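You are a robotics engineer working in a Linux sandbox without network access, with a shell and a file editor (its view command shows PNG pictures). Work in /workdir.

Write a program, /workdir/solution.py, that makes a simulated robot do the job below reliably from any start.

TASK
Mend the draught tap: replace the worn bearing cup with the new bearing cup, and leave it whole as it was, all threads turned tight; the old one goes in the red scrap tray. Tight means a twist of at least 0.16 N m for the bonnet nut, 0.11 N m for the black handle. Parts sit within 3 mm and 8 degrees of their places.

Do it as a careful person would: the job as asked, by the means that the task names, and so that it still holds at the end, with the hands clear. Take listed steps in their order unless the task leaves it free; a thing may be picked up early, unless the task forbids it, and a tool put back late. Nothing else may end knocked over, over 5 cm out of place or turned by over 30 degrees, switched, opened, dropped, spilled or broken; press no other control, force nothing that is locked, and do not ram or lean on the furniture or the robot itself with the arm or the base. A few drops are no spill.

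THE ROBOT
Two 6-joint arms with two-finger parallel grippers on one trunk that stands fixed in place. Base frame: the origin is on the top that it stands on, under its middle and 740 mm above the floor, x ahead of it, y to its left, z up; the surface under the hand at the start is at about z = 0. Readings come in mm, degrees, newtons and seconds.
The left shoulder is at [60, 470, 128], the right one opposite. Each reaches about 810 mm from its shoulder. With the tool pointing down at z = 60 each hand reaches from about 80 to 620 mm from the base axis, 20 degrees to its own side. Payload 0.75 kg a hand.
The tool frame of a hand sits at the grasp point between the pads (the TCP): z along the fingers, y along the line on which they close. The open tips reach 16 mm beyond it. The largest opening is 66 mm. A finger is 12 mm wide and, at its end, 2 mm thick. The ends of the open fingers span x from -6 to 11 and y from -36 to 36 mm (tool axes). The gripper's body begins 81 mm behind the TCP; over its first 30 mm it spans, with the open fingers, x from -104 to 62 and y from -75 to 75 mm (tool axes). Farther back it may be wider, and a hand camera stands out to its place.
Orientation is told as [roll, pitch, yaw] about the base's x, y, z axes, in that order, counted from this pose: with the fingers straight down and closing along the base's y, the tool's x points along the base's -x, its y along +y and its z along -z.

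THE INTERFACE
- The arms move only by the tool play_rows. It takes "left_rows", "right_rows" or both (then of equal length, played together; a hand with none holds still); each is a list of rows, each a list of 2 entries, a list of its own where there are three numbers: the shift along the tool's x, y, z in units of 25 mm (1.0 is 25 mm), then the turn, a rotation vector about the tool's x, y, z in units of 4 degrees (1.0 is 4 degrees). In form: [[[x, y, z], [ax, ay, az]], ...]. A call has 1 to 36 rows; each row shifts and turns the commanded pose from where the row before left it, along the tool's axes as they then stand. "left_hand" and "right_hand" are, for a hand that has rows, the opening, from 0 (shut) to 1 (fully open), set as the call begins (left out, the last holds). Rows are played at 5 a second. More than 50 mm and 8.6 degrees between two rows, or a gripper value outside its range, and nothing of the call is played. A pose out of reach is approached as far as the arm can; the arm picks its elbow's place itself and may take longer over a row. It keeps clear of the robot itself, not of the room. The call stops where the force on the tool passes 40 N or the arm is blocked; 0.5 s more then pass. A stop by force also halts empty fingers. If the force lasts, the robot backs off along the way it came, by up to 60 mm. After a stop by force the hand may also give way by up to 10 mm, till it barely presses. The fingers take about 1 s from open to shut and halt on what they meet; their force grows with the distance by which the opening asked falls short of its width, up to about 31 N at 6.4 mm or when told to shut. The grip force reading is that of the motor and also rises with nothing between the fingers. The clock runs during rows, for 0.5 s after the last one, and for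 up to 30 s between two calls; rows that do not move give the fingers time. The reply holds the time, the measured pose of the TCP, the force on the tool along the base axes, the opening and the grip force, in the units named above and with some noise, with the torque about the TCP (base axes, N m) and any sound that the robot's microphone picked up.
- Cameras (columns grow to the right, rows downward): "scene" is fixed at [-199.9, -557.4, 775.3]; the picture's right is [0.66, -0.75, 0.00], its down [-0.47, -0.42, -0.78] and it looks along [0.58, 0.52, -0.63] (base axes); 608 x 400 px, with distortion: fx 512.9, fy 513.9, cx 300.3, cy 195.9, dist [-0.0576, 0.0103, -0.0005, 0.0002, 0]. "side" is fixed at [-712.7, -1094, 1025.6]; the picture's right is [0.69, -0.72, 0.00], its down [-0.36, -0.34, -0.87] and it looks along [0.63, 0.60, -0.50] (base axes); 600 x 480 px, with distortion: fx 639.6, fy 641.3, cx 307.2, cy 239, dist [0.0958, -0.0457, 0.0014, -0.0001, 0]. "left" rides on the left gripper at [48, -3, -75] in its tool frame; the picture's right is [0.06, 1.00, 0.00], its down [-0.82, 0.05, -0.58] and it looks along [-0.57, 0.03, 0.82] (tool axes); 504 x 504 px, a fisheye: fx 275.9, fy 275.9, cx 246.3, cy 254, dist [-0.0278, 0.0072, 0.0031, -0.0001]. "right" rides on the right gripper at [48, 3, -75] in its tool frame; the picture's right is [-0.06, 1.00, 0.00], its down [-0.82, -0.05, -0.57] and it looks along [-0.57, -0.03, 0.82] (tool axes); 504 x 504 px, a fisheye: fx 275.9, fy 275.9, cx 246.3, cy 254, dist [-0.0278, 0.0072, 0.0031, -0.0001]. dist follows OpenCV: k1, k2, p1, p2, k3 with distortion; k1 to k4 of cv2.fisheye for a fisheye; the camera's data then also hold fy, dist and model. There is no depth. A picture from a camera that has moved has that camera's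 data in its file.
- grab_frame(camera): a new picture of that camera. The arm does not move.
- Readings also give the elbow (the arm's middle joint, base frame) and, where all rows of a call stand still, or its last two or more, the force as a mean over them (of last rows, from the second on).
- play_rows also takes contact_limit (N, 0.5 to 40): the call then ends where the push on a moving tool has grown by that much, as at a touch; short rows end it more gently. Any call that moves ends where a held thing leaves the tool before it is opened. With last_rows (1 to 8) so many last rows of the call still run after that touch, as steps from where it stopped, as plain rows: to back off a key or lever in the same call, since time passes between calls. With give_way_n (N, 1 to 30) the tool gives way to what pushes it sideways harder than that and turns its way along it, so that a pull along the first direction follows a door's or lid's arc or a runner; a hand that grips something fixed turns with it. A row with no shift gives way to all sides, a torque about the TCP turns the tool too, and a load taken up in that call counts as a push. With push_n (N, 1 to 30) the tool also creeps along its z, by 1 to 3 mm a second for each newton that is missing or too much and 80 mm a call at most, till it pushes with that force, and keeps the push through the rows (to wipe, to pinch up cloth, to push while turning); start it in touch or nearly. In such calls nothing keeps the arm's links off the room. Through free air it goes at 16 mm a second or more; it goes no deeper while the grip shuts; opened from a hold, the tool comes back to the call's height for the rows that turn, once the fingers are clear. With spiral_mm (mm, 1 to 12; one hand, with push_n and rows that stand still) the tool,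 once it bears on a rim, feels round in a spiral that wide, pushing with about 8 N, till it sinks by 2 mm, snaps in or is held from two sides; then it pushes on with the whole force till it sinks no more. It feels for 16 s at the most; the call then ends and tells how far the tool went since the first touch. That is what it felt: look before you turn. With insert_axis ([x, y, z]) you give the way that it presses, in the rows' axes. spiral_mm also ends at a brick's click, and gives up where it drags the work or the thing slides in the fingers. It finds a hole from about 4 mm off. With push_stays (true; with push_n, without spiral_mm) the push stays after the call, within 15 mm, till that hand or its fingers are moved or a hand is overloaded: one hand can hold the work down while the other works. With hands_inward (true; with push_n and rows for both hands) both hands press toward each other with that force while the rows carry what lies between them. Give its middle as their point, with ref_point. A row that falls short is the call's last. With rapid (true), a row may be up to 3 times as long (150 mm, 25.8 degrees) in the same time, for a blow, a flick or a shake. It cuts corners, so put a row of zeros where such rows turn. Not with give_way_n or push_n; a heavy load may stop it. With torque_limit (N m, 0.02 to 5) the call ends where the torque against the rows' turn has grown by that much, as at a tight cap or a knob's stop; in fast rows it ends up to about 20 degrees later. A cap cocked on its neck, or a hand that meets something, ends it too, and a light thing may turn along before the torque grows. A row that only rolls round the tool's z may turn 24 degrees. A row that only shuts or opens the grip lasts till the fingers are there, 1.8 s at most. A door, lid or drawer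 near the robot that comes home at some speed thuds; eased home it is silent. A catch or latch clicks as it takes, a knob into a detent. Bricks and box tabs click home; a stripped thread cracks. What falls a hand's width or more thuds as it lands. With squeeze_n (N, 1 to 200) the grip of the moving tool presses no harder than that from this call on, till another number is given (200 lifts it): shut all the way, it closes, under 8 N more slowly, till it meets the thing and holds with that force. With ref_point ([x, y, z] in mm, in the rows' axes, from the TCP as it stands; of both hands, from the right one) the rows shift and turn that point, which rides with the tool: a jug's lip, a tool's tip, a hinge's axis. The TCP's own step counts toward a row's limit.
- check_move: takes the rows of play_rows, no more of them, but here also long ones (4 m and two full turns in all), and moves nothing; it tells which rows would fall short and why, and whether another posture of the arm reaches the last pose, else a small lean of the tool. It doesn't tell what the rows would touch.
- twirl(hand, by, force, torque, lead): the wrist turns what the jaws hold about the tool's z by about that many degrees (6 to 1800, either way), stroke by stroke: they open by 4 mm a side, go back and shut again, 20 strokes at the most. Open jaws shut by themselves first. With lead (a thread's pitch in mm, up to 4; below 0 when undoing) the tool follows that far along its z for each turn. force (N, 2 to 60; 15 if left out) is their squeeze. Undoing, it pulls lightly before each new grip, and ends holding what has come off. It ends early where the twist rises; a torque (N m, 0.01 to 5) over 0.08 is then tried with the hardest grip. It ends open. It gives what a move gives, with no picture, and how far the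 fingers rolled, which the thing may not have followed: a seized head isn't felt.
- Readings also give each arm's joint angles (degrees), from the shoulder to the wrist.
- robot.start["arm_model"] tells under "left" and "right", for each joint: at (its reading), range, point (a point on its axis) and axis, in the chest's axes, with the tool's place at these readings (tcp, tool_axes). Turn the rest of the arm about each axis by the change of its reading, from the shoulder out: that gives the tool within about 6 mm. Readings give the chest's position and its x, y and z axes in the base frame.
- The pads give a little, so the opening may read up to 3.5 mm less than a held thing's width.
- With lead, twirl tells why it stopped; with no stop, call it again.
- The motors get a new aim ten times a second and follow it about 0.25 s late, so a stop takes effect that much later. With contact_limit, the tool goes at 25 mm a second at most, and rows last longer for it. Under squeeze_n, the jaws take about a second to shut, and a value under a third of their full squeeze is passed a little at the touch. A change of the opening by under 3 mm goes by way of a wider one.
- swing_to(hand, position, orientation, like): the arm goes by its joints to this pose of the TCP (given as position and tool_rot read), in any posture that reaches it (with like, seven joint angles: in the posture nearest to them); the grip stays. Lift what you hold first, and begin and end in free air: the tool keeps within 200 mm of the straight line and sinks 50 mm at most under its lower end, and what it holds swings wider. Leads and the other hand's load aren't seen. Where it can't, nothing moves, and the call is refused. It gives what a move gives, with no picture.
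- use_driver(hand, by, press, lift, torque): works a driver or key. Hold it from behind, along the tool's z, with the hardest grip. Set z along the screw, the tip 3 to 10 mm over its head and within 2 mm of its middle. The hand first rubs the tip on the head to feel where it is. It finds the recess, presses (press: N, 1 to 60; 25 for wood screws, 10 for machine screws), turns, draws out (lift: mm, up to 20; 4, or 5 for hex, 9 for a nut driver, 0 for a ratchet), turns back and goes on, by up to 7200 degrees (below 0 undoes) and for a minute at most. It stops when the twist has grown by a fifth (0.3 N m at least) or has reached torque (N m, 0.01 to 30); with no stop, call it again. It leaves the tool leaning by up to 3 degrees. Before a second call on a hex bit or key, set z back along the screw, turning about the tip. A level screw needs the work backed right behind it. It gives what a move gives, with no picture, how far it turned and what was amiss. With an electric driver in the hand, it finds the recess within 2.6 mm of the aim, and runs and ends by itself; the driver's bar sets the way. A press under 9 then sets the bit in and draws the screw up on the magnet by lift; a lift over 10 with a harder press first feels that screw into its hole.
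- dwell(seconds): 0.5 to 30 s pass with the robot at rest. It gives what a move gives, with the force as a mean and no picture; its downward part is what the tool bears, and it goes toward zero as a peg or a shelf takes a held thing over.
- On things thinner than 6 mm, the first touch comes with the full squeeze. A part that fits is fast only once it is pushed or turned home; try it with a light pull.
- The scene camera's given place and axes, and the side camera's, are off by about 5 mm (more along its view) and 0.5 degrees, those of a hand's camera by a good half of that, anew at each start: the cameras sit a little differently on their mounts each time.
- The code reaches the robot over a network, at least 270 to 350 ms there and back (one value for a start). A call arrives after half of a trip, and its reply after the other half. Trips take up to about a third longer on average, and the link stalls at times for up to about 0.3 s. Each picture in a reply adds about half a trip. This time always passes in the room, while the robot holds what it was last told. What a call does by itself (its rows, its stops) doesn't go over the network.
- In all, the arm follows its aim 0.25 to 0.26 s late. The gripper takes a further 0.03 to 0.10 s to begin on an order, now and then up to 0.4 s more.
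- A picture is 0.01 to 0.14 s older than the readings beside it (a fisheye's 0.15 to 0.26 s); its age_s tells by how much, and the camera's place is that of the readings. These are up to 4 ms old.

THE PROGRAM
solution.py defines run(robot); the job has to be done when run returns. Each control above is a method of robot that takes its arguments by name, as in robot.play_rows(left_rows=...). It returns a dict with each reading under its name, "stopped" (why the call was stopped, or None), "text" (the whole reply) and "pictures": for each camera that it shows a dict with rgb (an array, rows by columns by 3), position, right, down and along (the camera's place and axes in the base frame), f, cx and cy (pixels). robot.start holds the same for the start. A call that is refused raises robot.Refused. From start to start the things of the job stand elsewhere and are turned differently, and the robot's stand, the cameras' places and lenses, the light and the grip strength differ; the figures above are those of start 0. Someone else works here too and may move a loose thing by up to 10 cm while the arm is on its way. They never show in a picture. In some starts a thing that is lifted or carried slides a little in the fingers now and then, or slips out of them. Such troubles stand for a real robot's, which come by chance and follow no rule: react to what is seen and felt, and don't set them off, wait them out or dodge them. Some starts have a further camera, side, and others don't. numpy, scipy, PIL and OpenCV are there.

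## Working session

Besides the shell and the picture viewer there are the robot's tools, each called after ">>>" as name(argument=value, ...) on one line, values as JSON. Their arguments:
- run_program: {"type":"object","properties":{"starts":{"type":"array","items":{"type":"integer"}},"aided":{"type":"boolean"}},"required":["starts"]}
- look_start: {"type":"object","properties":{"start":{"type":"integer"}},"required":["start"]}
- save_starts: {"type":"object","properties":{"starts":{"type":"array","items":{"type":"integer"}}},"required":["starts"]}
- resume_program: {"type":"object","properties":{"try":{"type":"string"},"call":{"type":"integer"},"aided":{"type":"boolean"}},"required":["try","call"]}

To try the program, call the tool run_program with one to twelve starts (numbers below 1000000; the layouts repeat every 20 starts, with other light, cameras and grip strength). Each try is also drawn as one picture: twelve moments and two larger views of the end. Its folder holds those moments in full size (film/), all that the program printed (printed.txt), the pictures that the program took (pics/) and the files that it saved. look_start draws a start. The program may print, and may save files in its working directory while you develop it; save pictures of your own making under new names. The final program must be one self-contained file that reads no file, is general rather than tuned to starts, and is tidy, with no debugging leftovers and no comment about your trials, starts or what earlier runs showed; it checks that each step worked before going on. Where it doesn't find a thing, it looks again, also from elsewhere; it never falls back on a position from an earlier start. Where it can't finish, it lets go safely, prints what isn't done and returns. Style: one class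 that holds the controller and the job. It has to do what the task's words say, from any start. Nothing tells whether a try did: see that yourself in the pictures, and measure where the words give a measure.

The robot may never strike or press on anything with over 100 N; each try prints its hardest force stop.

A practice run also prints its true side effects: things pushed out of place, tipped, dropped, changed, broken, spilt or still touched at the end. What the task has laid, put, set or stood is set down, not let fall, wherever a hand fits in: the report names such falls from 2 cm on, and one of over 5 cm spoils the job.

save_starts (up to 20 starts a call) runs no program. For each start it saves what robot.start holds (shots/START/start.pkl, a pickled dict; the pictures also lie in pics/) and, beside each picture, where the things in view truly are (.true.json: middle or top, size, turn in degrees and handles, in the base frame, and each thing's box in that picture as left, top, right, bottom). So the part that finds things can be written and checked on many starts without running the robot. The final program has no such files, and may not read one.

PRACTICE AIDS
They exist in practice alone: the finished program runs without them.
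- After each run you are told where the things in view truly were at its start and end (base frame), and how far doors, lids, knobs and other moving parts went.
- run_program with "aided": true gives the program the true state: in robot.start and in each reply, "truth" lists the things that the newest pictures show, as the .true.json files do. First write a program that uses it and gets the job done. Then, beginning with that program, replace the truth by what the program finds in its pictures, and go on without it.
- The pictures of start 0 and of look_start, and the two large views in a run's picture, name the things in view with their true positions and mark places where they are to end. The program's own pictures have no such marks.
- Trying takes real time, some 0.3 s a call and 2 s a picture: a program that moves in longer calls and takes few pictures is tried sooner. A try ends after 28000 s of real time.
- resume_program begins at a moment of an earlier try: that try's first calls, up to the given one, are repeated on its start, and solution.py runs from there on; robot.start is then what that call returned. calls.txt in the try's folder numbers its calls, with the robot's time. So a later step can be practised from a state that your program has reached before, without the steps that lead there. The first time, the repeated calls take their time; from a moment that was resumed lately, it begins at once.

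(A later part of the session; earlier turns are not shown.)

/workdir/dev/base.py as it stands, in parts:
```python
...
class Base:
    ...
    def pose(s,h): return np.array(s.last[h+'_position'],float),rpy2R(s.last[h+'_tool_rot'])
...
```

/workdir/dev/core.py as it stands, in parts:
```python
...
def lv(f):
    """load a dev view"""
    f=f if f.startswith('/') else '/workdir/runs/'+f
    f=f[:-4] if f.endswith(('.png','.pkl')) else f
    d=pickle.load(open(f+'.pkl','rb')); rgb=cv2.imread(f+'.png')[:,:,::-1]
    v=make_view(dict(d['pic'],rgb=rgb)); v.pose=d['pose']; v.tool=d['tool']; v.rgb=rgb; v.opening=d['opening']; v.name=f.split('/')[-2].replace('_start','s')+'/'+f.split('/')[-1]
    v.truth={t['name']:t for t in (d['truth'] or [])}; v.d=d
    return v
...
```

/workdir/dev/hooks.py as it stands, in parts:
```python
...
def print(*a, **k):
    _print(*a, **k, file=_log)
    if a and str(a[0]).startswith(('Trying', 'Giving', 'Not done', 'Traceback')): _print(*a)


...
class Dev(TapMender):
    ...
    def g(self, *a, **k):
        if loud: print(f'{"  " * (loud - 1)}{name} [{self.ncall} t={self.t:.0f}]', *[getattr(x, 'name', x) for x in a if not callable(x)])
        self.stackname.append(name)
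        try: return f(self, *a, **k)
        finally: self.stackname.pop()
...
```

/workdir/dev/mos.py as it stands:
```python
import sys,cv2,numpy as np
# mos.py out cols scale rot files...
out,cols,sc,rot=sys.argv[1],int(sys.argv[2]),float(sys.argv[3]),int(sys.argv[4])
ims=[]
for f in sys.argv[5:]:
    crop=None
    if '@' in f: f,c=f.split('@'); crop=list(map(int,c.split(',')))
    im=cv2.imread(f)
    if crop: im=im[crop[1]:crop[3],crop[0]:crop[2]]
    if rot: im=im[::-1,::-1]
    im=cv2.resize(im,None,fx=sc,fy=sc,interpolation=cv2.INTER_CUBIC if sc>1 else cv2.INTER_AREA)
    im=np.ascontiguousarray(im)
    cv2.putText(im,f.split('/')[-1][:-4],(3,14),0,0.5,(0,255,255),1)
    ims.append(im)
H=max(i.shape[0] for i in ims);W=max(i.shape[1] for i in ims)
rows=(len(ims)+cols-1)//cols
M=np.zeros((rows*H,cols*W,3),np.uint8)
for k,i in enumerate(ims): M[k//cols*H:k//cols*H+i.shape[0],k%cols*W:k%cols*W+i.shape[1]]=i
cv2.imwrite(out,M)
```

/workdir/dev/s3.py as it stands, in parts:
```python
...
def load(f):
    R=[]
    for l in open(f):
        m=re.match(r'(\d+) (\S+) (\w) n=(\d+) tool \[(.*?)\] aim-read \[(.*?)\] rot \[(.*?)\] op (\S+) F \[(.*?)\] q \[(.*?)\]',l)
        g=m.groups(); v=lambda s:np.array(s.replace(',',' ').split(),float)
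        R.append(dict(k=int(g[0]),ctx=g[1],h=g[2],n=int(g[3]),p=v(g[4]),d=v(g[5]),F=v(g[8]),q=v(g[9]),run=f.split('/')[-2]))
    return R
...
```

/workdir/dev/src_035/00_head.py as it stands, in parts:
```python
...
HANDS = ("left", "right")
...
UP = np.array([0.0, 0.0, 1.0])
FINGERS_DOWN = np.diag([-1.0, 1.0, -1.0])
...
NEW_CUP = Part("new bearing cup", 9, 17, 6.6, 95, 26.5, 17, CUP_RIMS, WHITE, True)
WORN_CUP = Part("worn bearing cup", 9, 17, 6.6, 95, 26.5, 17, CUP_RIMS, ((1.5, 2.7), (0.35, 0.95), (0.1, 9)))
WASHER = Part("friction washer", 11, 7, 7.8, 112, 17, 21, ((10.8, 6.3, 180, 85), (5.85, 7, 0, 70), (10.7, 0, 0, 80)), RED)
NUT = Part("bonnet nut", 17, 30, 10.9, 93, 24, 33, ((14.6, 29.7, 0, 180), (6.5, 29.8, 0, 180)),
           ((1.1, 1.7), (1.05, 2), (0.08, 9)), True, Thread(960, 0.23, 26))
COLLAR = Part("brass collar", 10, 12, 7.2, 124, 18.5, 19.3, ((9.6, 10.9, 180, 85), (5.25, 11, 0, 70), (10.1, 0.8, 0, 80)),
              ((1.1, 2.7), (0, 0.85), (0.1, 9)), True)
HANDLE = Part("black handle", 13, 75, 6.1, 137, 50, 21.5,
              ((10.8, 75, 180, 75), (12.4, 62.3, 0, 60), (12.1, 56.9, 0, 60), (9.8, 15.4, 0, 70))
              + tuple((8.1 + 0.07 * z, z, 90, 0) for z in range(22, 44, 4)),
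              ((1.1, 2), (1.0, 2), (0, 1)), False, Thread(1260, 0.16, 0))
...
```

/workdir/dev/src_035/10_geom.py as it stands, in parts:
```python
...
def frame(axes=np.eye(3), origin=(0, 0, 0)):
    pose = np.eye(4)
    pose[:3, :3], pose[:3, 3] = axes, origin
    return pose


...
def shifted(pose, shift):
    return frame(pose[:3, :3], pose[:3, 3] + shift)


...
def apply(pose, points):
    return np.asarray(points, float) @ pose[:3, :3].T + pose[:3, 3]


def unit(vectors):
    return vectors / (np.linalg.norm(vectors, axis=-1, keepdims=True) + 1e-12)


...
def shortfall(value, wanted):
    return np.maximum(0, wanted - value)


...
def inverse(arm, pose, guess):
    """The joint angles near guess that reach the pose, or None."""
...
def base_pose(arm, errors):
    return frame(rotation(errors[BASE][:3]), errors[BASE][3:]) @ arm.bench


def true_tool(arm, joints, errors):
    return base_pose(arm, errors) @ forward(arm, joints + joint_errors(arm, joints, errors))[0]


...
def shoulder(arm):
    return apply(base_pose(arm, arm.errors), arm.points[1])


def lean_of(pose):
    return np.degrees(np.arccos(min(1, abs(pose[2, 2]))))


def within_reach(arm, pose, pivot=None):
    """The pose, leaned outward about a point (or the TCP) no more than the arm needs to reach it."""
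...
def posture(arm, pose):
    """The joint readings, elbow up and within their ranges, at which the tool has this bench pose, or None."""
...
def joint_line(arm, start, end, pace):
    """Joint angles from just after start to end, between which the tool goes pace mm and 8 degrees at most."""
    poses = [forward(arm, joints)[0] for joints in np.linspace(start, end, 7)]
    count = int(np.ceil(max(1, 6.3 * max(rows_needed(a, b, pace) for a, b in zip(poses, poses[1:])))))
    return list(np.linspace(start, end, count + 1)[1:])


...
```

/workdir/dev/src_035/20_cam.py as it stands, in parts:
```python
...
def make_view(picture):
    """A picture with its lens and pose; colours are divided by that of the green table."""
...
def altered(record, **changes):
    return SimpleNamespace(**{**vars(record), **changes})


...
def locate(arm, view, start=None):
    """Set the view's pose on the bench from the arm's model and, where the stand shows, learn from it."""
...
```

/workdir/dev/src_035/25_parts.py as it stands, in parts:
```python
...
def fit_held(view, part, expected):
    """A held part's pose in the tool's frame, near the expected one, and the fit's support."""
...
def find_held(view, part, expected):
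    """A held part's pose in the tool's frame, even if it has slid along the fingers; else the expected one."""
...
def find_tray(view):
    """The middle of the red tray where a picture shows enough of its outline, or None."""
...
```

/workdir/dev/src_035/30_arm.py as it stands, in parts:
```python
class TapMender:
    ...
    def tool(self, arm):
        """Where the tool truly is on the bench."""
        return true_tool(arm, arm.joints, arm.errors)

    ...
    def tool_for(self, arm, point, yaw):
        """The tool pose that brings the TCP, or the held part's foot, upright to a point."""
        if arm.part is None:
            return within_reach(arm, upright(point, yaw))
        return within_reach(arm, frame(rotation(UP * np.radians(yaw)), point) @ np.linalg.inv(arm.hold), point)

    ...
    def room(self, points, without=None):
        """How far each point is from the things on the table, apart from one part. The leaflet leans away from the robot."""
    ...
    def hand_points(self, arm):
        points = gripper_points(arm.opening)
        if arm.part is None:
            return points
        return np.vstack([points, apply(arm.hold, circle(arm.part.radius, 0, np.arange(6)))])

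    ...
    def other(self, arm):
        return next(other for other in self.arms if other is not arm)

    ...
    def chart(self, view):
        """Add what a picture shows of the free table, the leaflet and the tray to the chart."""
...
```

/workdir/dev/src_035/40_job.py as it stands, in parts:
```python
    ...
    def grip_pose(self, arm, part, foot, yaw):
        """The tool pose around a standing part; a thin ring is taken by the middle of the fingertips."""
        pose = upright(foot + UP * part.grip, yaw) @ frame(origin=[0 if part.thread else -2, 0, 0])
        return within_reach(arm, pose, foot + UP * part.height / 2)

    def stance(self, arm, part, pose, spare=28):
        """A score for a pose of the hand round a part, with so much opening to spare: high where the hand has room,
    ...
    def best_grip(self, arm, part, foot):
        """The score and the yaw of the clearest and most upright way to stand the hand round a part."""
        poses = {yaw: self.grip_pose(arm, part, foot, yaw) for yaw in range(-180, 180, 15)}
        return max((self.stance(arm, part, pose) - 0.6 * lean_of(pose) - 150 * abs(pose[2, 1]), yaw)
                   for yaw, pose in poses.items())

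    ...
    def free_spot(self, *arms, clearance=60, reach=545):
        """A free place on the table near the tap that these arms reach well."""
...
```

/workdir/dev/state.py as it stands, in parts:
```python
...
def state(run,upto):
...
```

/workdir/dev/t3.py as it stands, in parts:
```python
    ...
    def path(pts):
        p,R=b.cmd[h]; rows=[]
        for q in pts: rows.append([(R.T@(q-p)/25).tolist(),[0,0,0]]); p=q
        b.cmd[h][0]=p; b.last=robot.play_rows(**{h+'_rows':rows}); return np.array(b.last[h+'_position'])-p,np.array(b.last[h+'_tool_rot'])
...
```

View /workdir/runs/036_start209/film.png

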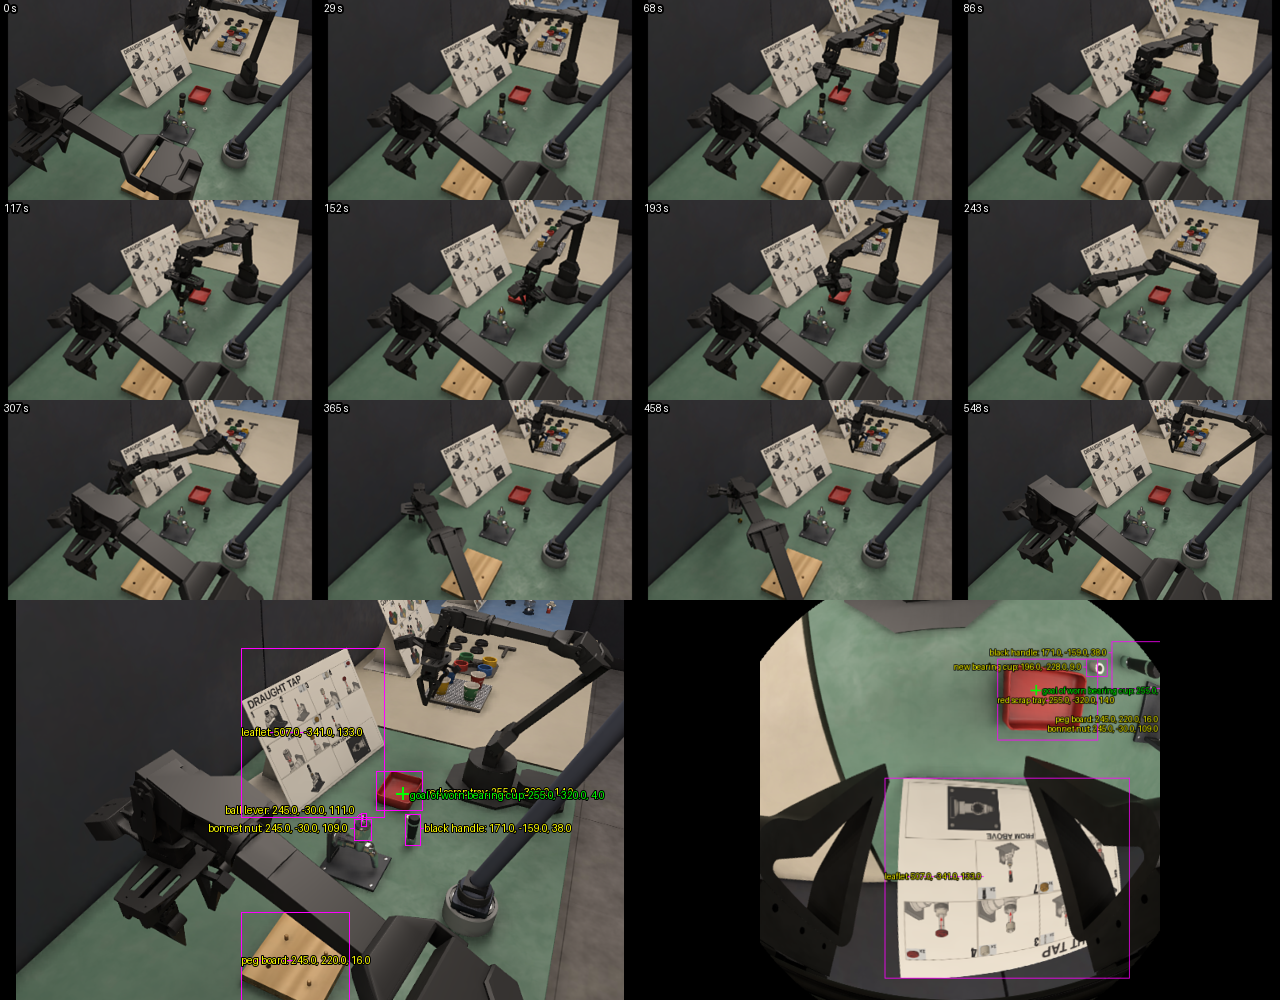

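```bash
cd /workdir/runs/036_start209; awk '$1>=93 && $1<=104 || $1>=152 && $1<=165' trace.txt | sed 's/  */ /g; s/\[ /[/g' | cut -c1-230; cat ../../dev/state.py; cat ../../dev/g2.py
```

```text
93 turn_over/travel r n=8 tool [308.9 69.1 90.1] aim-read [0.1 -5.3 -7.6] rot [-0.3 0.3 -0.7] op 36.0 F [4.5, 4.0, 1.0] q [45.1 58.1 29.5 3.7 54.3 104.8]
94 lower_to/settle_at r n=21 tool [309.1 67.3 35. ] aim-read [0.1 -3.3 7.8] rot [0.4 -0.7 -0. ] op 36.0 F [10.6, 10.0, -0.7] q [45.1 62.9 29.4 3.5 52.8 105.5]
95 lower_to/settle_at r n=16 tool [309.5 64.3 39.7] aim-read [0.7 -3.6 6. ] rot [0.4 -1. -0. ] op 36.0 F [-1.1, -0.2, -2.3] q [45.1 61.6 31. 2.7 52.4 105.7]
96 turn_over/lower_to r n=4 tool [308.2 62.8 26.7] aim-read [0.4 -6. 2.7] rot [-0.2 -0.8 -0.1] op 35.6 F [3.9, 5.5, -0.1] q [45.1 60.8 35.2 2.5 48.8 105.5]
97 turn_over/lower_to r n=2 tool [309.9 63. 31.8] aim-read [0.3 -5.3 -7.7] rot [-0.3 -0.1 -0.1] op 35.9 F [-10.5, -8.1, 0.3] q [45.2 61.1 33.7 1.8 50. 105.8]
98 turn_over/lower_to r n=2 tool [311.3 64.2 26.8] aim-read [-0.9 -5.7 -12.7] rot [-0.5 0.4 -0.1] op 36.3 F [-6.8, -7.3, 3.6] q [45.2 61.8 33.3 1.7 49.3 105.8]
99 turn_over/lower_to r n=1 tool [312.4 65.1 26.9] aim-read [-2.7 -6.8 -16.5] rot [-0.8 0.4 -0.1] op 36.3 F [-0.5, -0.3, 2.8] q [45.1 62.5 32. 2.1 49.9 105.7]
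100 turn_over/lower_to r n=1 tool [312.5 65.3 26.8] aim-read [-4. -7.6 -20.2] rot [-1.3 0.9 -0.1] op 36.1 F [2.9, 2.8, 10.9] q [45.1 61.9 33.4 2.1 48.6 105.6]
101 turn_over/lower_to r n=1 tool [312.3 65.1 26.7] aim-read [-5.2 -8.1 -23.9] rot [-1.6 1.2 -0. ] op 35.6 F [4.6, 4.9, 9.9] q [45.1 61.5 34.3 2.2 47.9 105.6]
102 turn_over/lower_to r n=1 tool [312.2 65.2 26.7] aim-read [-6.4 -8.7 -27.6] rot [-2.1 1.5 -0. ] op 35.9 F [2.4, 2.0, 12.2] q [45.1 61.2 34.9 2.2 47.3 105.6]
103 turn_over/lower_to r n=1 tool [311.9 64.9 26.5] aim-read [-7.3 -9. -31.1] rot [-2.3 1.8 0. ] op 35.2 F [-6.0, -4.8, 9.2] q [45.1 61. 35.3 2.3 47.1 105.6]
104 turn_over/lower_to r n=1 tool [312.1 65.1 26.6] aim-read [-8.5 -9.6 -34.9] rot [-2.6 2. 0. ] op 35.3 F [0.7, 0.0, 13.3] q [45.1 61.2 35. 2.2 47.3 105.6]
152 turn_over/travel l n=6 tool [355.7 94.5 56. ] aim-read [-3.4 -2.2 24.1] rot [-2.1 -1.5 0.1] op 35.9 F [7.7, -4.9, -1.1] q [36.1 61. 26.7 0.6 68.4 -20. ]
153 lower_to/settle_at l n=21 tool [354.3 94.1 25.7] aim-read [-1.6 -2. 14.5] rot [-1.3 -1. 0.1] op 35.9 F [-1.5, 1.4, -0.2] q [36.1 62.6 29. 0.9 65.6 -19.9]
154 lower_to/settle_at l n=18 tool [354.4 91.6 40.9] aim-read [-3.3 -1.6 13.8] rot [-1.3 -0.9 -0.1] op 35.9 F [6.6, -5.4, 0.0] q [36.3 61.1 29.2 1.1 65.6 -19.6]
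155 lower_to/settle_at l n=16 tool [353. 92.4 43.5] aim-read [-3.6 -1.9 10.6] rot [-1.4 -0.8 -0.2] op 35.9 F [-5.7, 4.2, -1.3] q [36.3 59.8 31.3 1. 64.6 -19.6]
156 lower_to/settle_at l n=16 tool [351. 92. 35.7] aim-read [-2.1 -1.8 15.2] rot [-1.5 -1.3 -0.3] op 35.9 F [-3.3, 2.2, -1.3] q [36.3 59.7 33. 1.4 63.3 -19.4]
157 turn_over/lower_to l n=2 tool [353.9 90.7 38.9] aim-read [-3.4 -0.4 6.8] rot [-1. -0.5 -0.2] op 35.9 F [-5.9, 4.4, 1.0] q [36.3 60.1 31.9 1.3 63.3 -19.8]
158 turn_over/lower_to l n=3 tool [353.2 91.1 29.6] aim-read [-3.8 0.3 4.9] rot [-0.9 -0.4 -0.2] op 35.9 F [-5.8, 4.5, 0.1] q [36.3 60.9 31.8 1.4 63.2 -19.8]
159 turn_over/lower_to l n=2 tool [353. 91.4 24. ] aim-read [-4.2 0.9 3.4] rot [-0.8 -0.1 -0.2] op 35.9 F [3.4, -2.1, 8.0] q [36.3 60.8 33.2 1.3 61.8 -19.8]
160 turn_over/lower_to l n=1 tool [353. 91.5 24. ] aim-read [-4.5 1.2 1.8] rot [-0.6 0.1 -0.2] op 35.9 F [2.5, -2.1, 8.6] q [36.3 60.6 33.6 1.4 61.6 -19.8]
161 turn_over/lower_to l n=1 tool [353.2 91.3 24.1] aim-read [-5. 1.8 0.2] rot [-0.5 0.2 -0.2] op 35.9 F [-7.4, 4.6, 2.1] q [36.3 60.7 33.3 1.4 61.7 -19.8]
162 turn_over/lower_to l n=1 tool [353. 91.4 24.1] aim-read [-5.2 2.2 -1.4] rot [-0.5 0.3 -0.1] op 35.9 F [-0.4, -1.2, 5.8] q [36.3 60.8 33.2 1.3 61.9 -19.8]
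163 turn_over/lower_to l n=1 tool [353. 91.4 24. ] aim-read [-5.5 2.6 -2.8] rot [-0.2 0.4 -0.3] op 36.1 F [0.5, -0.4, 6.2] q [36.3 60.7 33.3 1.5 61.8 -19.7]
164 turn_over/lower_to l n=1 tool [352.9 91.5 23.9] aim-read [-5.8 2.9 -4.3] rot [0.1 0.6 -0.3] op 36.1 F [4.0, -3.1, 9.8] q [36.2 60.4 34.1 1.6 61.2 -19.8]
165 turn_over/lower_to l n=1 tool [352.9 91.5 24.1] aim-read [-6. 3.3 -5.8] rot [0.4 0.8 -0.3] op 35.9 F [-3.1, 1.9, 5.0] q [36.2 60.1 34.6 1.7 60.7 -19.8]
"""rebuild a mender's state from a dev run"""
import sys; sys.path.insert(0,'/workdir/dev')
from core import *
for f in sorted(glob.glob('/workdir/src/[3-4]*.py'))[:1]: exec(compile(''.join(open(g).read() for g in sorted(glob.glob('/workdir/src/[3-4]*.py'))),'job','exec'))
def state(run,upto):
    st=pickle.load(open(sorted(glob.glob('/workdir/shots/*/start.pkl'))[0],'rb'))
    m=TapMender(SimpleNamespace(start=st))
    fs=sorted(glob.glob(f'/workdir/runs/{run}/v*.pkl'),key=lambda f:int(f.split('/v')[-1].split('_')[0]))
    for f in fs:
        if int(f.split('/v')[-1].split('_')[0])>upto: break
        d=pickle.load(open(f,'rb')); arm=m.arms[HANDS.index(d['hand'])]
        arm.errors,arm.bench,arm.joints,arm.oriented=d['errors'],d['bench'],d['joints'],True
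        if 'study' in f or 'seek_tray' in f: m.chart(lv(f))
        m.places={PARTS[k]:v for k,v in d['places'].items()}
        m.truth={**getattr(m,'truth',{}),**{t['name']:t for t in d['truth']}}; m.origin=d['origin']
    for a in m.arms:
        if np.allclose(a.bench,np.eye(4)): a.bench=base_pose(m.other(a),m.other(a).errors)
    m.work=min(m.arms,key=lambda arm: level_distance(shoulder(arm),0))
    return m
def true_room(m,P):
    t=m.truth['leaflet']; c=np.r_[np.array(t['centre'][:2])-m.origin,0]
    L=(P-c)@rotation(UP*np.radians(t['yaw']))
    a=np.arctan2(134,265)
    face=np.maximum((-L[:,1]-96.5)*np.cos(a)+L[:,2]*np.sin(a),L[:,1]-96.5); side=np.abs(L[:,0])-210
    leaf=np.where((face>0)&(side>0),np.hypot(face,side),np.maximum(face,side))
    def box(lo,hi):
        d=np.maximum(np.array(lo)-P,P-np.array(hi)); return np.where((d>0).any(1),np.linalg.norm(np.maximum(d,0),axis=1),d.max(1))
    return leaf.min(),box([58,-28,0],[66,28,94]).min(),box([-5,-5,0],[5,5,150]).min()
def dense(opening):
    pts=[[x,y,z] for x in np.linspace(-25,25,12) for y in np.linspace(-75,75,30) for z in (-81,-105)]
    pts+=[[x,y,z] for x in np.linspace(-104,-40,12) for y in np.linspace(-22,22,8) for z in (-95,-130)]
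    pts+=[[x,y,-67] for x in (42,52,62) for y in (-10,0,10)]
    for s in np.linspace(0,1,30):
        for u in np.linspace(0,1,8):
            for side in (-1,1):
                for o in (0,.5,1): pts.append([(11+20*s)*u+(-6-14*s)*(1-u),side*(opening/2+o*(3+39*s**1.5)),TIP-97*s])
    return np.array(pts)
import sys; sys.path.insert(0,'/workdir/dev')
from state import *
rng=np.random.default_rng(0)
out=[]
def true_all(m,P):
    leaf,back,lever=true_room(m,P)
    body=np.maximum(np.hypot(np.maximum(np.abs(P[:,0]-5)-45,0),P[:,1])-16,P[:,2]-95).min()
    return leaf,back,lever,body
for run in sys.argv[2:]:
    m=state(run,150); m.stack={NEW_CUP}; m.places={}
    k=0
    while k<14:
        foot=np.r_[rng.uniform(-110,190),rng.uniform(-170,170),0]
        if -75<foot[0]<96 and abs(foot[1])<75: continue
        if level_distance(foot,0)>200 or on_chart(m.from_things,foot)<18: continue
        lf=true_room(m,foot[None])[0]
        if lf<25 or (lf>110 and level_distance(foot,0)>125): continue
        k+=1
        for part in (WASHER,):
            arm=m.best_arm(part,foot); s,yaw=m.best_grip(arm,part,foot)
            pose=m.grip_pose(arm,part,foot,yaw); g=true_all(m,apply(pose,dense(50)))
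            best=max(min(true_all(m,apply(m.grip_pose(a,part,foot,y),dense(50)))) for a in m.arms for y in range(-180,180,30) if posture(a,m.grip_pose(a,part,foot,y)) is not None)
            out.append((run,foot,arm.name,yaw,s,np.array(g),best,lean_of(pose)))
pickle.dump(out,open(sys.argv[1],'wb'))
g=np.array([min(o[5]) for o in out]); b=np.array([o[6] for o in out])
print(len(g),'hit',(g<0).sum(),'<3',(g<3).sum(),'<8',(g<8).sum(),'| best possible hit',(b<0).sum(),'<3',(b<3).sum(),'<8',(b<8).sum())
for o in out:
    if min(o[5])<2: print(o[0],o[1].round(),o[2],o[3],'%.1f'%o[4],o[5].round(),'best %.0f lean %.0f'%(o[6],o[7]))
```

```bash
cd /workdir; cat > solution.py <<'E'
import cv2
def run(robot):
    s = robot.start
    for k, v in s.items():
        if k not in ('pictures', 'text', 'arm_model', 'truth') and not k.startswith('left'): print(k, v)
    r = robot.grab_frame(camera='right')
    for t in r.get('truth', []): print(t['name'], t['centre'], t.get('tilt'), t.get('foot_top_z'))
    r = robot.grab_frame(camera='scene')
E
```

```text
(no output)
```

>>> resume_program(try="035_start209", call=185, aided=true)

```text
start 209: the program crashed; ended at 406 s after 1 calls; force stops 0; side effects: tap cup worn is still touched; picture: runs/037_start209/film.png
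truly, at the start (base frame, mm): new bearing cup middle [196.0, -228.0, 9.0], turned -1.0 degrees; brass collar middle [245.0, -30.0, 130.0], turned -90.0 degrees; bonnet nut middle [245.0, -30.0, 109.0], turned -90.0 degrees; black handle middle [245.0, -30.0, 174.0], turned -90.0 degrees; tap scrap top [255.0, -320.0, 4.0], turned -90.0 degrees; leaflet middle [507.0, -341.0, 133.0], turned -101.0 degrees; red scrap tray middle [255.0, -320.0, 14.0], turned -90.0 degrees; peg board middle [245.0, 220.0, 16.0], turned -90.0 degrees
truly, at the end (base frame, mm): ball lever middle [245.0, -30.0, 111.0], turned -90.0 degrees; new bearing cup middle [196.0, -228.0, 9.0], turned -1.0 degrees; friction washer middle [311.0, -140.0, 4.0], turned 138.0 degrees; brass collar middle [250.0, -177.0, 6.0], turned -45.0 degrees; bonnet nut middle [99.0, -179.0, 16.0], turned -46.0 degrees; black handle middle [171.0, -158.0, 38.0], turned -64.0 degrees; worn bearing cup middle [258.0, -319.0, 12.0], turned -135.0 degrees; tap scrap top [255.0, -320.0, 4.0], turned -90.0 degrees; red scrap tray middle [255.0, -320.0, 14.0], turned -90.0 degrees; leaflet middle [507.0, -341.0, 133.0], turned -101.0 degrees; peg board middle [245.0, 220.0, 16.0], turned -90.0 degrees
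stopped None
t 405.8
right_position [258.4, -313.3, 33.7]
right_tool_rot [0.7, 3.7, 43.2]
right_force [-2.2, -3.8, 20.1]
right_torque [-0.12, 0.27, 0.03]
right_opening 16.8
right_finger_force 32.5
right_joint angles [38.0, -3.6, 0.0, 135.0, 0.5, 52.4, -5.5]
right_elbow [93.6, -444.0, 431.5]
right joints allow a turn about the tool's z of [180.0, -170.0]
chest position [0.2, 0.2, 127.9]
chest axes [[1.0, 0.0, 0.0002], [0.0, 1.0, -0.0002], [-0.0002, 0.0002, 1.0]]
new bearing cup [196.0, -228.0, 9.0] 0 [0.0, 17.0]
brass collar [250.0, -177.0, 6.0] 0 [0.0, 12.0]
bonnet nut [99.0, -179.0, 16.0] 0 [0.0, 31.0]
black handle [171.0, -158.0, 38.0] 0 [0.0, 75.0]
worn bearing cup [258.0, -319.0, 12.0] 0 [4.0, 21.0]
Traceback (most recent call last):
  File "solution.py", line 7, in run
    for t in r.get('truth', []): print(t['name'], t['centre'], t.get('tilt'), t.get('foot_top_z'))
                                                  ~^^^^^^^^^^
KeyError: 'centre'
```

```bash
cd /workdir; cat dev/core.py; cat runs/035_start209/pics/216_right.json; cat > dev/h1.py <<'E'
import sys; sys.path.insert(0,'/workdir/dev')
from state import *
import json
m=state('036_start209',74); arm=m.arms[1]
def pv(name,guess,opening):
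    j=json.load(open(f'/workdir/runs/035_start209/pics/{name}.json'))
    j['rgb']=cv2.imread(f'/workdir/runs/035_start209/pics/{name}.png')[:,:,::-1]
    v=make_view(j)
    v.joints=inverse(arm,shifted(v.pose@np.linalg.inv(arm.camera),-arm.camera_offset),np.radians(guess)); v.opening=opening
    locate(arm,v); return v
v=pv('216_right',[38,-3,125,0,60,-5],16.8)
print(np.degrees(v.joints),v.fit,v.tool[:3,3])
exp=frame(FINGERS_DOWN,[2,0,26.5])
for s in range(-30,30,10):
    h,sup=fit_held(v,WORN_CUP,shifted(exp,UP*s)); print(s,h[:3,3],sup,lean_of(h))
print(find_held(v,WORN_CUP,exp)[:3,3])
arm.joints=np.radians([38.0, -3.6, 135.0, 0.5, 52.4, -5.5]); print('tool',m.tool(arm)[:3,3])
print('tray',find_tray(v))
E
python3 dev/h1.py; python3 dev/mos.py dev/a.png 2 5 0 runs/035_start209/pics/216_right.png@180,140,320,280 $(ls runs/034_start109/v*check_hold.png | sed -n 5p)@180,140,320,280
```

```text
import glob,pickle,json,os
for f in sorted(glob.glob('/workdir/src/[0-2]*.py')): exec(compile(open(f).read(),f,'exec'))
np.set_printoptions(linewidth=200,suppress=True,precision=2)
def rpy(v): return Rotation.from_euler('xyz',v,degrees=True).as_matrix()@FINGERS_DOWN
def hview(arm,st,pic):
    h=arm.name; v0=make_view(st['pictures'][h]); off=(v0.pose@np.linalg.inv(arm.camera))[:3,3]-st[h+'_position']
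    v=make_view(pic); T=v.pose@np.linalg.inv(arm.camera); T[:3,3]-=off; v.joints=inverse(arm,T,arm.joints); v.rgb=pic['rgb']; return v
def save(f,rgb): cv2.imwrite(f,np.ascontiguousarray(rgb[:,:,::-1]))
def truth(S):
    d={}
    for f in glob.glob(f'/workdir/shots/{S}/pics/*.true.json'):
        for t in json.load(open(f))['things']: d[t['name']]=t
    return d
def lv(f):
    """load a dev view"""
    f=f if f.startswith('/') else '/workdir/runs/'+f
    f=f[:-4] if f.endswith(('.png','.pkl')) else f
    d=pickle.load(open(f+'.pkl','rb')); rgb=cv2.imread(f+'.png')[:,:,::-1]
    v=make_view(dict(d['pic'],rgb=rgb)); v.pose=d['pose']; v.tool=d['tool']; v.rgb=rgb; v.opening=d['opening']; v.name=f.split('/')[-2].replace('_start','s')+'/'+f.split('/')[-1]
    v.truth={t['name']:t for t in (d['truth'] or [])}; v.d=d
    return v
def overlay(v,centre,half,curves=(),pts=(),size=500,gamma=0.7):
    c=np.round(centre).astype(int); S=size/(2*half)
    M=np.array([[S,0,-(c[0]-half)*S],[0,S,-(c[1]-half)*S]],float)
    im=cv2.warpAffine((255*(v.rgb/255.)**gamma).astype(np.uint8),M,(size,size),flags=cv2.INTER_CUBIC)
    for cv_ in curves:
        p=(cv_-(c-half))*S
        for q in p: cv2.circle(im,tuple(np.round(q).astype(int).tolist()),1,(0,255,255),-1)
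    for ps in pts:
        for q in (ps-(c-half))*S: cv2.circle(im,tuple(np.round(q).astype(int).tolist()),1,(255,0,255),-1)
    im=np.ascontiguousarray(im[::-1,::-1]); cv2.putText(im,v.name,(3,14),0,0.5,(255,255,0),1); return im
def sheet(ims,cols=3,f='/workdir/dev/a.png'):
    ims=list(ims)
    while len(ims)%cols: ims.append(ims[0]*0)
    save(f,np.vstack([np.hstack(ims[i:i+cols]) for i in range(0,len(ims),cols)]))
PARTS={p.name:p for p in (NEW_CUP,WORN_CUP,WASHER,NUT,COLLAR,HANDLE)}
def tfoot(v,name):
    t=v.truth.get(name)
    return None if t is None else np.r_[np.array(t['centre'][:2])-v.d['origin'],t['foot_top_z'][0]]
def views(pat): return [lv(f) for f in sorted(glob.glob('/workdir/runs/'+pat+'.pkl'))]
{"position": [216.7, -337.8, 177.7], "right": [-0.646, 0.7619, 0.0463], "down": [0.6197, 0.4882, 0.6145], "along": [0.4456, 0.4256, -0.7876], "f": 275.9, "cx": 246.3, "cy": 254.0, "fy": 275.9, "dist": [-0.0278, 0.0072, 0.0031, -0.0001], "model": "fisheye", "age_s": 0.218}[ 38.86 -15.82 131.18   3.07  61.92  -6.23] None [  10.62 -276.12  104.48]
-30 [ 5.38  0.27 -1.06] 0.25 2.6763784727205238
-20 [2.18 0.11 6.18] 0.3181818181818182 1.1361754962768331
-10 [ 5.55  0.06 19.88] 0.7272727272727273 5.0612796117561745
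0 [ 4.45 -0.02 23.65] 0.7272727272727273 1.5714198500497225
10 [ 1.08 -0.15 33.21] 0.8409090909090909 0.1758869065718101
20 [-3.62 -0.46 46.97] 0.6818181818181818 1.4245450055930897
[ 4.45 -0.02 23.65]
tool [  14.54 -287.85   33.46]
tray [   9.5 -290.5    0. ]
```

View /workdir/dev/a.png

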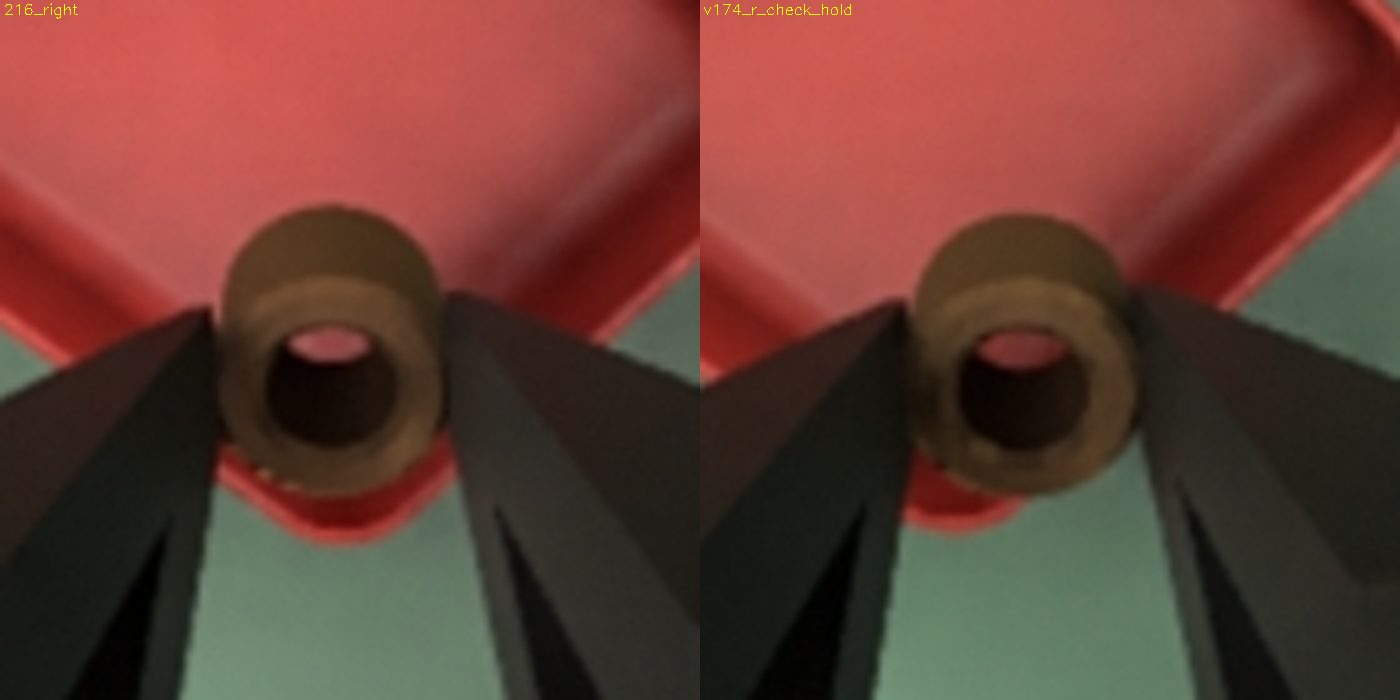

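```bash
cd /workdir; cat >> dev/h1.py <<'E'
o=m.origin
m.places={p:np.r_[np.array(c)-o,0] for p,c in ((NEW_CUP,(196,-228)),(WASHER,(311,-140)),(COLLAR,(250,-177)),(NUT,(99,-179)),(HANDLE,(171,-158)))}
m.stack=set(); arm.part=WORN_CUP; arm.hold=find_held(v,WORN_CUP,exp); arm.opening=16.8
arm.joints=posture(arm,shifted(m.tool(arm),UP*40))
spot=m.free_spot(arm); print('spot',spot,m.room(spot[None]))
print(sorted([(round(m.stance(arm,WORN_CUP,m.grip_pose(arm,WORN_CUP,spot,y)),1),y) for y in range(-180,180,15)])[::-1][:8])
yaw=m.best_grip(arm,WORN_CUP,spot)[1]; pose=m.tool_for(arm,spot+UP*60,yaw); goal=posture(arm,pose); print(yaw,np.degrees(goal),np.degrees(arm.joints),np.degrees(arm.limits))
ends, points = (m.tool(arm), pose), m.hand_points(arm)
for height, back in itertools.product(np.array([0, 100, 180]) + arm.hold[2, 3], (0, 110)):
    corners = [posture(arm, within_reach(arm, shifted(end, UP * shortfall(end[2, 3], height) + back * unit((shoulder(arm) - end[:3, 3]) * [1, 1, 0])))) for end in ends if back or end[2, 3] < height]
    if any(c is None for c in corners): print(height,back,[c is None for c in corners]); continue
    route=[arm.joints]
    for c in corners+[goal]: route+=joint_line(arm,route[-1],c,30)+[c]
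    swept=np.array([apply(true_tool(arm,j,arm.errors),points) for j in route]); gaps=np.minimum(m.room(swept),swept[...,2]+10).min(1)
    print(height,back,'cost %.0f'%(shortfall(gaps, 45) ** 2 + 3 * shortfall(gaps, 20) ** 2 + 15).sum(),gaps.round())
E
python3 dev/h1.py | tail -14; grep -h 'held.*true' runs/03[1-4]_*/log.txt | wc -l
```

```text
spot [-220. -170.    0.] [59.92]
[(np.float64(35.8), 105), (np.float64(35.7), 90), (np.float64(35.2), 120), (np.float64(35.2), 75), (np.float64(34.7), 135), (np.float64(34.7), 60), (np.float64(34.2), 150), (np.float64(34.2), 45)]
105 [ 97.57  -9.42 129.18   1.78  57.5   -6.73] [ 37.97  -8.96 131.38   0.6   61.39  -5.73] [[-175.  175.]
 [-104.   70.]
 [   2.  178.]
 [-175.  175.]
 [-105.  126.]
 [-175.  175.]]
23.651897562874176 0 cost 4908 [17. 18. 19. 20. 22. 26. 39. 33. 27. 29. 39. 34. 34.]
23.651897562874176 110 cost 6477 [17. 22. 23. 25. 17. 17. 20. 22. 25. 30. 35. 37. 38. 36. 36. 57. 76. 62. 34. 34.]
123.65189756287418 0 cost 1734 [17. 42. 67. 67. 67. 67. 68. 68. 62. 55. 56. 66. 46. 40. 34. 34. 33. 34. 34.]
123.65189756287418 110 cost 1525 [17. 32. 45. 55. 64. 67. 67. 68. 69. 69. 71. 72. 73. 73. 72. 72. 78. 86. 77. 55. 34. 34.]
203.65189756287418 0 cost 2735 [ 17.  42.  67.  94. 121. 147. 147. 147. 147. 141. 128. 120. 115.  93.  66.  46.  40.  34.  34.  30.  28.  28.  30.  34.  34.]
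203.65189756287418 110 cost 1444 [ 17.  39.  60.  80.  99. 117. 134. 147. 147. 148. 149. 149. 149. 150. 151. 149. 144. 144. 121. 100.  81.  63.  48.  34.  34.]
2464
```

```bash
cd /workdir; cat > solution.py <<'E'
def run(robot):
    s = robot.start
    for k, v in s.items():
        if k not in ('pictures', 'text', 'arm_model', 'truth') and not k.startswith(('left', 'chest')): print(k, v)
    r = robot.grab_frame(camera='right')
    for t in r.get('truth', []): print(t['name'], t.get('centre'), t.get('tilt'), t.get('foot_top_z'))
    r = robot.grab_frame(camera='scene')
E
python3 - <<'E'
s=open('/workdir/dev/state.py').read()
s=s.replace("    for a in m.arms:\n        if np.allclose","""    for f in fs:
        if 'orient' in f:
            v=lv(f); arm=m.arms[HANDS.index(v.d['hand'])]; v.joints=v.d['joints']
            if np.allclose(arm.bench,np.eye(4)): arm=altered(arm,bench=base_pose(m.other(arm),m.other(arm).errors))
            locate(altered(arm),v); m.chart(v)
    for a in m.arms:\n        if np.allclose""")
open('/workdir/dev/state.py','w').write(s)
E
python3 dev/h1.py | tail -14
```

```text
spot [-50.  85.   0.] [66.06]
[(np.float64(17.9), 150), (np.float64(16.5), 75), (np.float64(14.4), 60), (np.float64(14.3), 135), (np.float64(11.5), -15), (np.float64(10.7), 105), (np.float64(10.6), 30), (np.float64(9.4), 0)]
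150 [ 75.21  40.77  55.29   3.25  82.29 -74.2 ] [ 37.97  -8.96 131.38   0.6   61.39  -5.73] [[-175.  175.]
 [-104.   70.]
 [   2.  178.]
 [-175.  175.]
 [-105.  126.]
 [-175.  175.]]
23.651897562874176 0 cost 27250 [ 17.  24.  29.  37.  54.  60.  42.  36.  38.  18.  -6. -17. -13.   5.   6.  23.  23.]
23.651897562874176 110 cost 51914 [ 17.  22.  23.  26.  35.  35.  35.  35.  39.  44.  47.  51.  58.  42.  25.  18.  22.   8. -13. -22. -22. -14. -12.  -1.  11.  23.  23.]
123.65189756287418 0 cost 22021 [ 17.  42.  67.  67.  75.  81.  88.  99.  98.  90.  80.  59.  37.  12. -12.  -7.  14.  17.   5.   5.  14.  23.  23.]
123.65189756287418 110 cost 57763 [ 17.  32.  45.  55.  65.  75.  75.  80.  84.  89.  94.  97.  99.  88.  73.  55.  33.  13.  -6. -21. -21. -21. -19. -15.  -5.  12.  23.  23.]
203.65189756287418 0 cost 25862 [ 17.  42.  67.  94. 121. 147. 147. 157. 165. 166. 149. 133. 118. 101.  83.  70.  61.  51.  40.  28.  14.   1.   1. -11. -11.   1.  13.  23.  23.]
203.65189756287418 110 cost 27747 [ 17.  39.  60.  80.  99. 117. 134. 152. 152. 158. 163. 168. 172. 150. 130. 110.  92.  76.  60.  49.  43.  38.  27.   7.   7.   1. -11. -13.  -5.  14.  23.  23.]
```

>>> resume_program(try="035_start209", call=188, aided=true)

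```text
start 209: the program ran to its end; ended at 414 s after 2 calls; force stops 1, the hardest at 46 N; side effects: tap cup worn is still touched; tap lever is still touched; picture: runs/038_start209/film.png
truly, at the start (base frame, mm): new bearing cup middle [196.0, -228.0, 9.0], turned -1.0 degrees; brass collar middle [245.0, -30.0, 130.0], turned -90.0 degrees; bonnet nut middle [245.0, -30.0, 109.0], turned -90.0 degrees; black handle middle [245.0, -30.0, 174.0], turned -90.0 degrees; tap scrap top [255.0, -320.0, 4.0], turned -90.0 degrees; leaflet middle [507.0, -341.0, 133.0], turned -101.0 degrees; red scrap tray middle [255.0, -320.0, 14.0], turned -90.0 degrees; peg board middle [245.0, 220.0, 16.0], turned -90.0 degrees
truly, at the end (base frame, mm): ball lever middle [244.0, -27.0, 112.0], turned -90.0 degrees; new bearing cup middle [196.0, -228.0, 9.0], turned -1.0 degrees; friction washer middle [311.0, -140.0, 4.0], turned 138.0 degrees; brass collar middle [250.0, -177.0, 6.0], turned -45.0 degrees; bonnet nut middle [99.0, -179.0, 16.0], turned -46.0 degrees; black handle middle [171.0, -158.0, 38.0], turned -64.0 degrees; worn bearing cup middle [283.0, -53.0, 78.0], turned -53.0 degrees; tap scrap top [255.0, -320.0, 4.0], turned -90.0 degrees; peg board middle [245.0, 220.0, 16.0], turned -90.0 degrees; red scrap tray middle [255.0, -320.0, 14.0], turned -90.0 degrees; leaflet middle [507.0, -341.0, 133.0], turned -101.0 degrees
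stopped stopped in row 14 (right hand): the force on the tool passed its limit at 46 N (the readings are from after the stop); the commanded pose is now the measured one
t 412.7
right_position [274.6, -41.8, 96.9]
right_tool_rot [2.5, 6.0, 123.3]
right_force [2.6, 2.6, 4.3]
right_torque [0.11, 0.03, 0.13]
right_opening 16.8
right_finger_force 32.5
right_joint angles [65.0, 30.4, 0.0, 71.3, -3.8, 83.6, -57.6]
right_elbow [147.6, -285.0, 356.5]
right joints allow a turn about the tool's z of [230.0, -110.0]
stops so far 1, the hardest at 46 N
stopped in row 14 (right hand) the force on the tool passed its limit at 46 N (the readings are from after the stop); the commanded pose is now the measured one
ball lever [244.0, -27.0, 112.0] 6 [72.0, 152.0]
new bearing cup [196.0, -228.0, 9.0] 0 [0.0, 17.0]
friction washer [311.0, -140.0, 4.0] 0 [0.0, 7.0]
brass collar [250.0, -177.0, 6.0] 0 [0.0, 12.0]
bonnet nut [99.0, -179.0, 16.0] 0 [0.0, 31.0]
black handle [171.0, -158.0, 38.0] 0 [0.0, 75.0]
worn bearing cup [283.0, -53.0, 78.0] 41 [65.0, 91.0]
tap scrap None None None
peg board [245.0, 220.0, 16.0] 0 [0.0, 31.0]
red scrap tray [255.0, -320.0, 14.0] 0 [0.0, 28.0]
leaflet [507.0, -341.0, 133.0] 0 [0.0, 265.0]
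```

```bash
cd /workdir; cat >> dev/h1.py <<'E'
im=np.dstack([np.clip(m.from_paper,0,255),np.clip(m.from_things*2,0,255),255*(m.table_votes==0)]).astype(np.uint8)
im2=np.dstack([255*(m.from_paper<0),np.clip(m.paper_votes*40,0,255),np.clip(m.table_votes*20,0,255)]).astype(np.uint8)
cv2.imwrite('/workdir/dev/a.png',cv2.resize(np.hstack([im[::-1,::-1],im2[::-1,::-1]]),None,fx=3,fy=3,interpolation=0))
k=gaps.argmin(); g=m.room(swept[k]); print(swept[k][g.argmin()],points[g.argmin()],g.min(),lean_of(true_tool(arm,route[k],arm.errors)))
E
python3 dev/h1.py | tail -1; python3 dev/mos.py dev/b.png 3 1 0 runs/035_start209/pics/0{03,06,09}_left.png runs/035_start209/pics/0{13,16,18}_right.png
```

```text
[-113.7    37.65  239.39] [-44.  25. -88.] -13.42849092941094 1.5739638919639636
```

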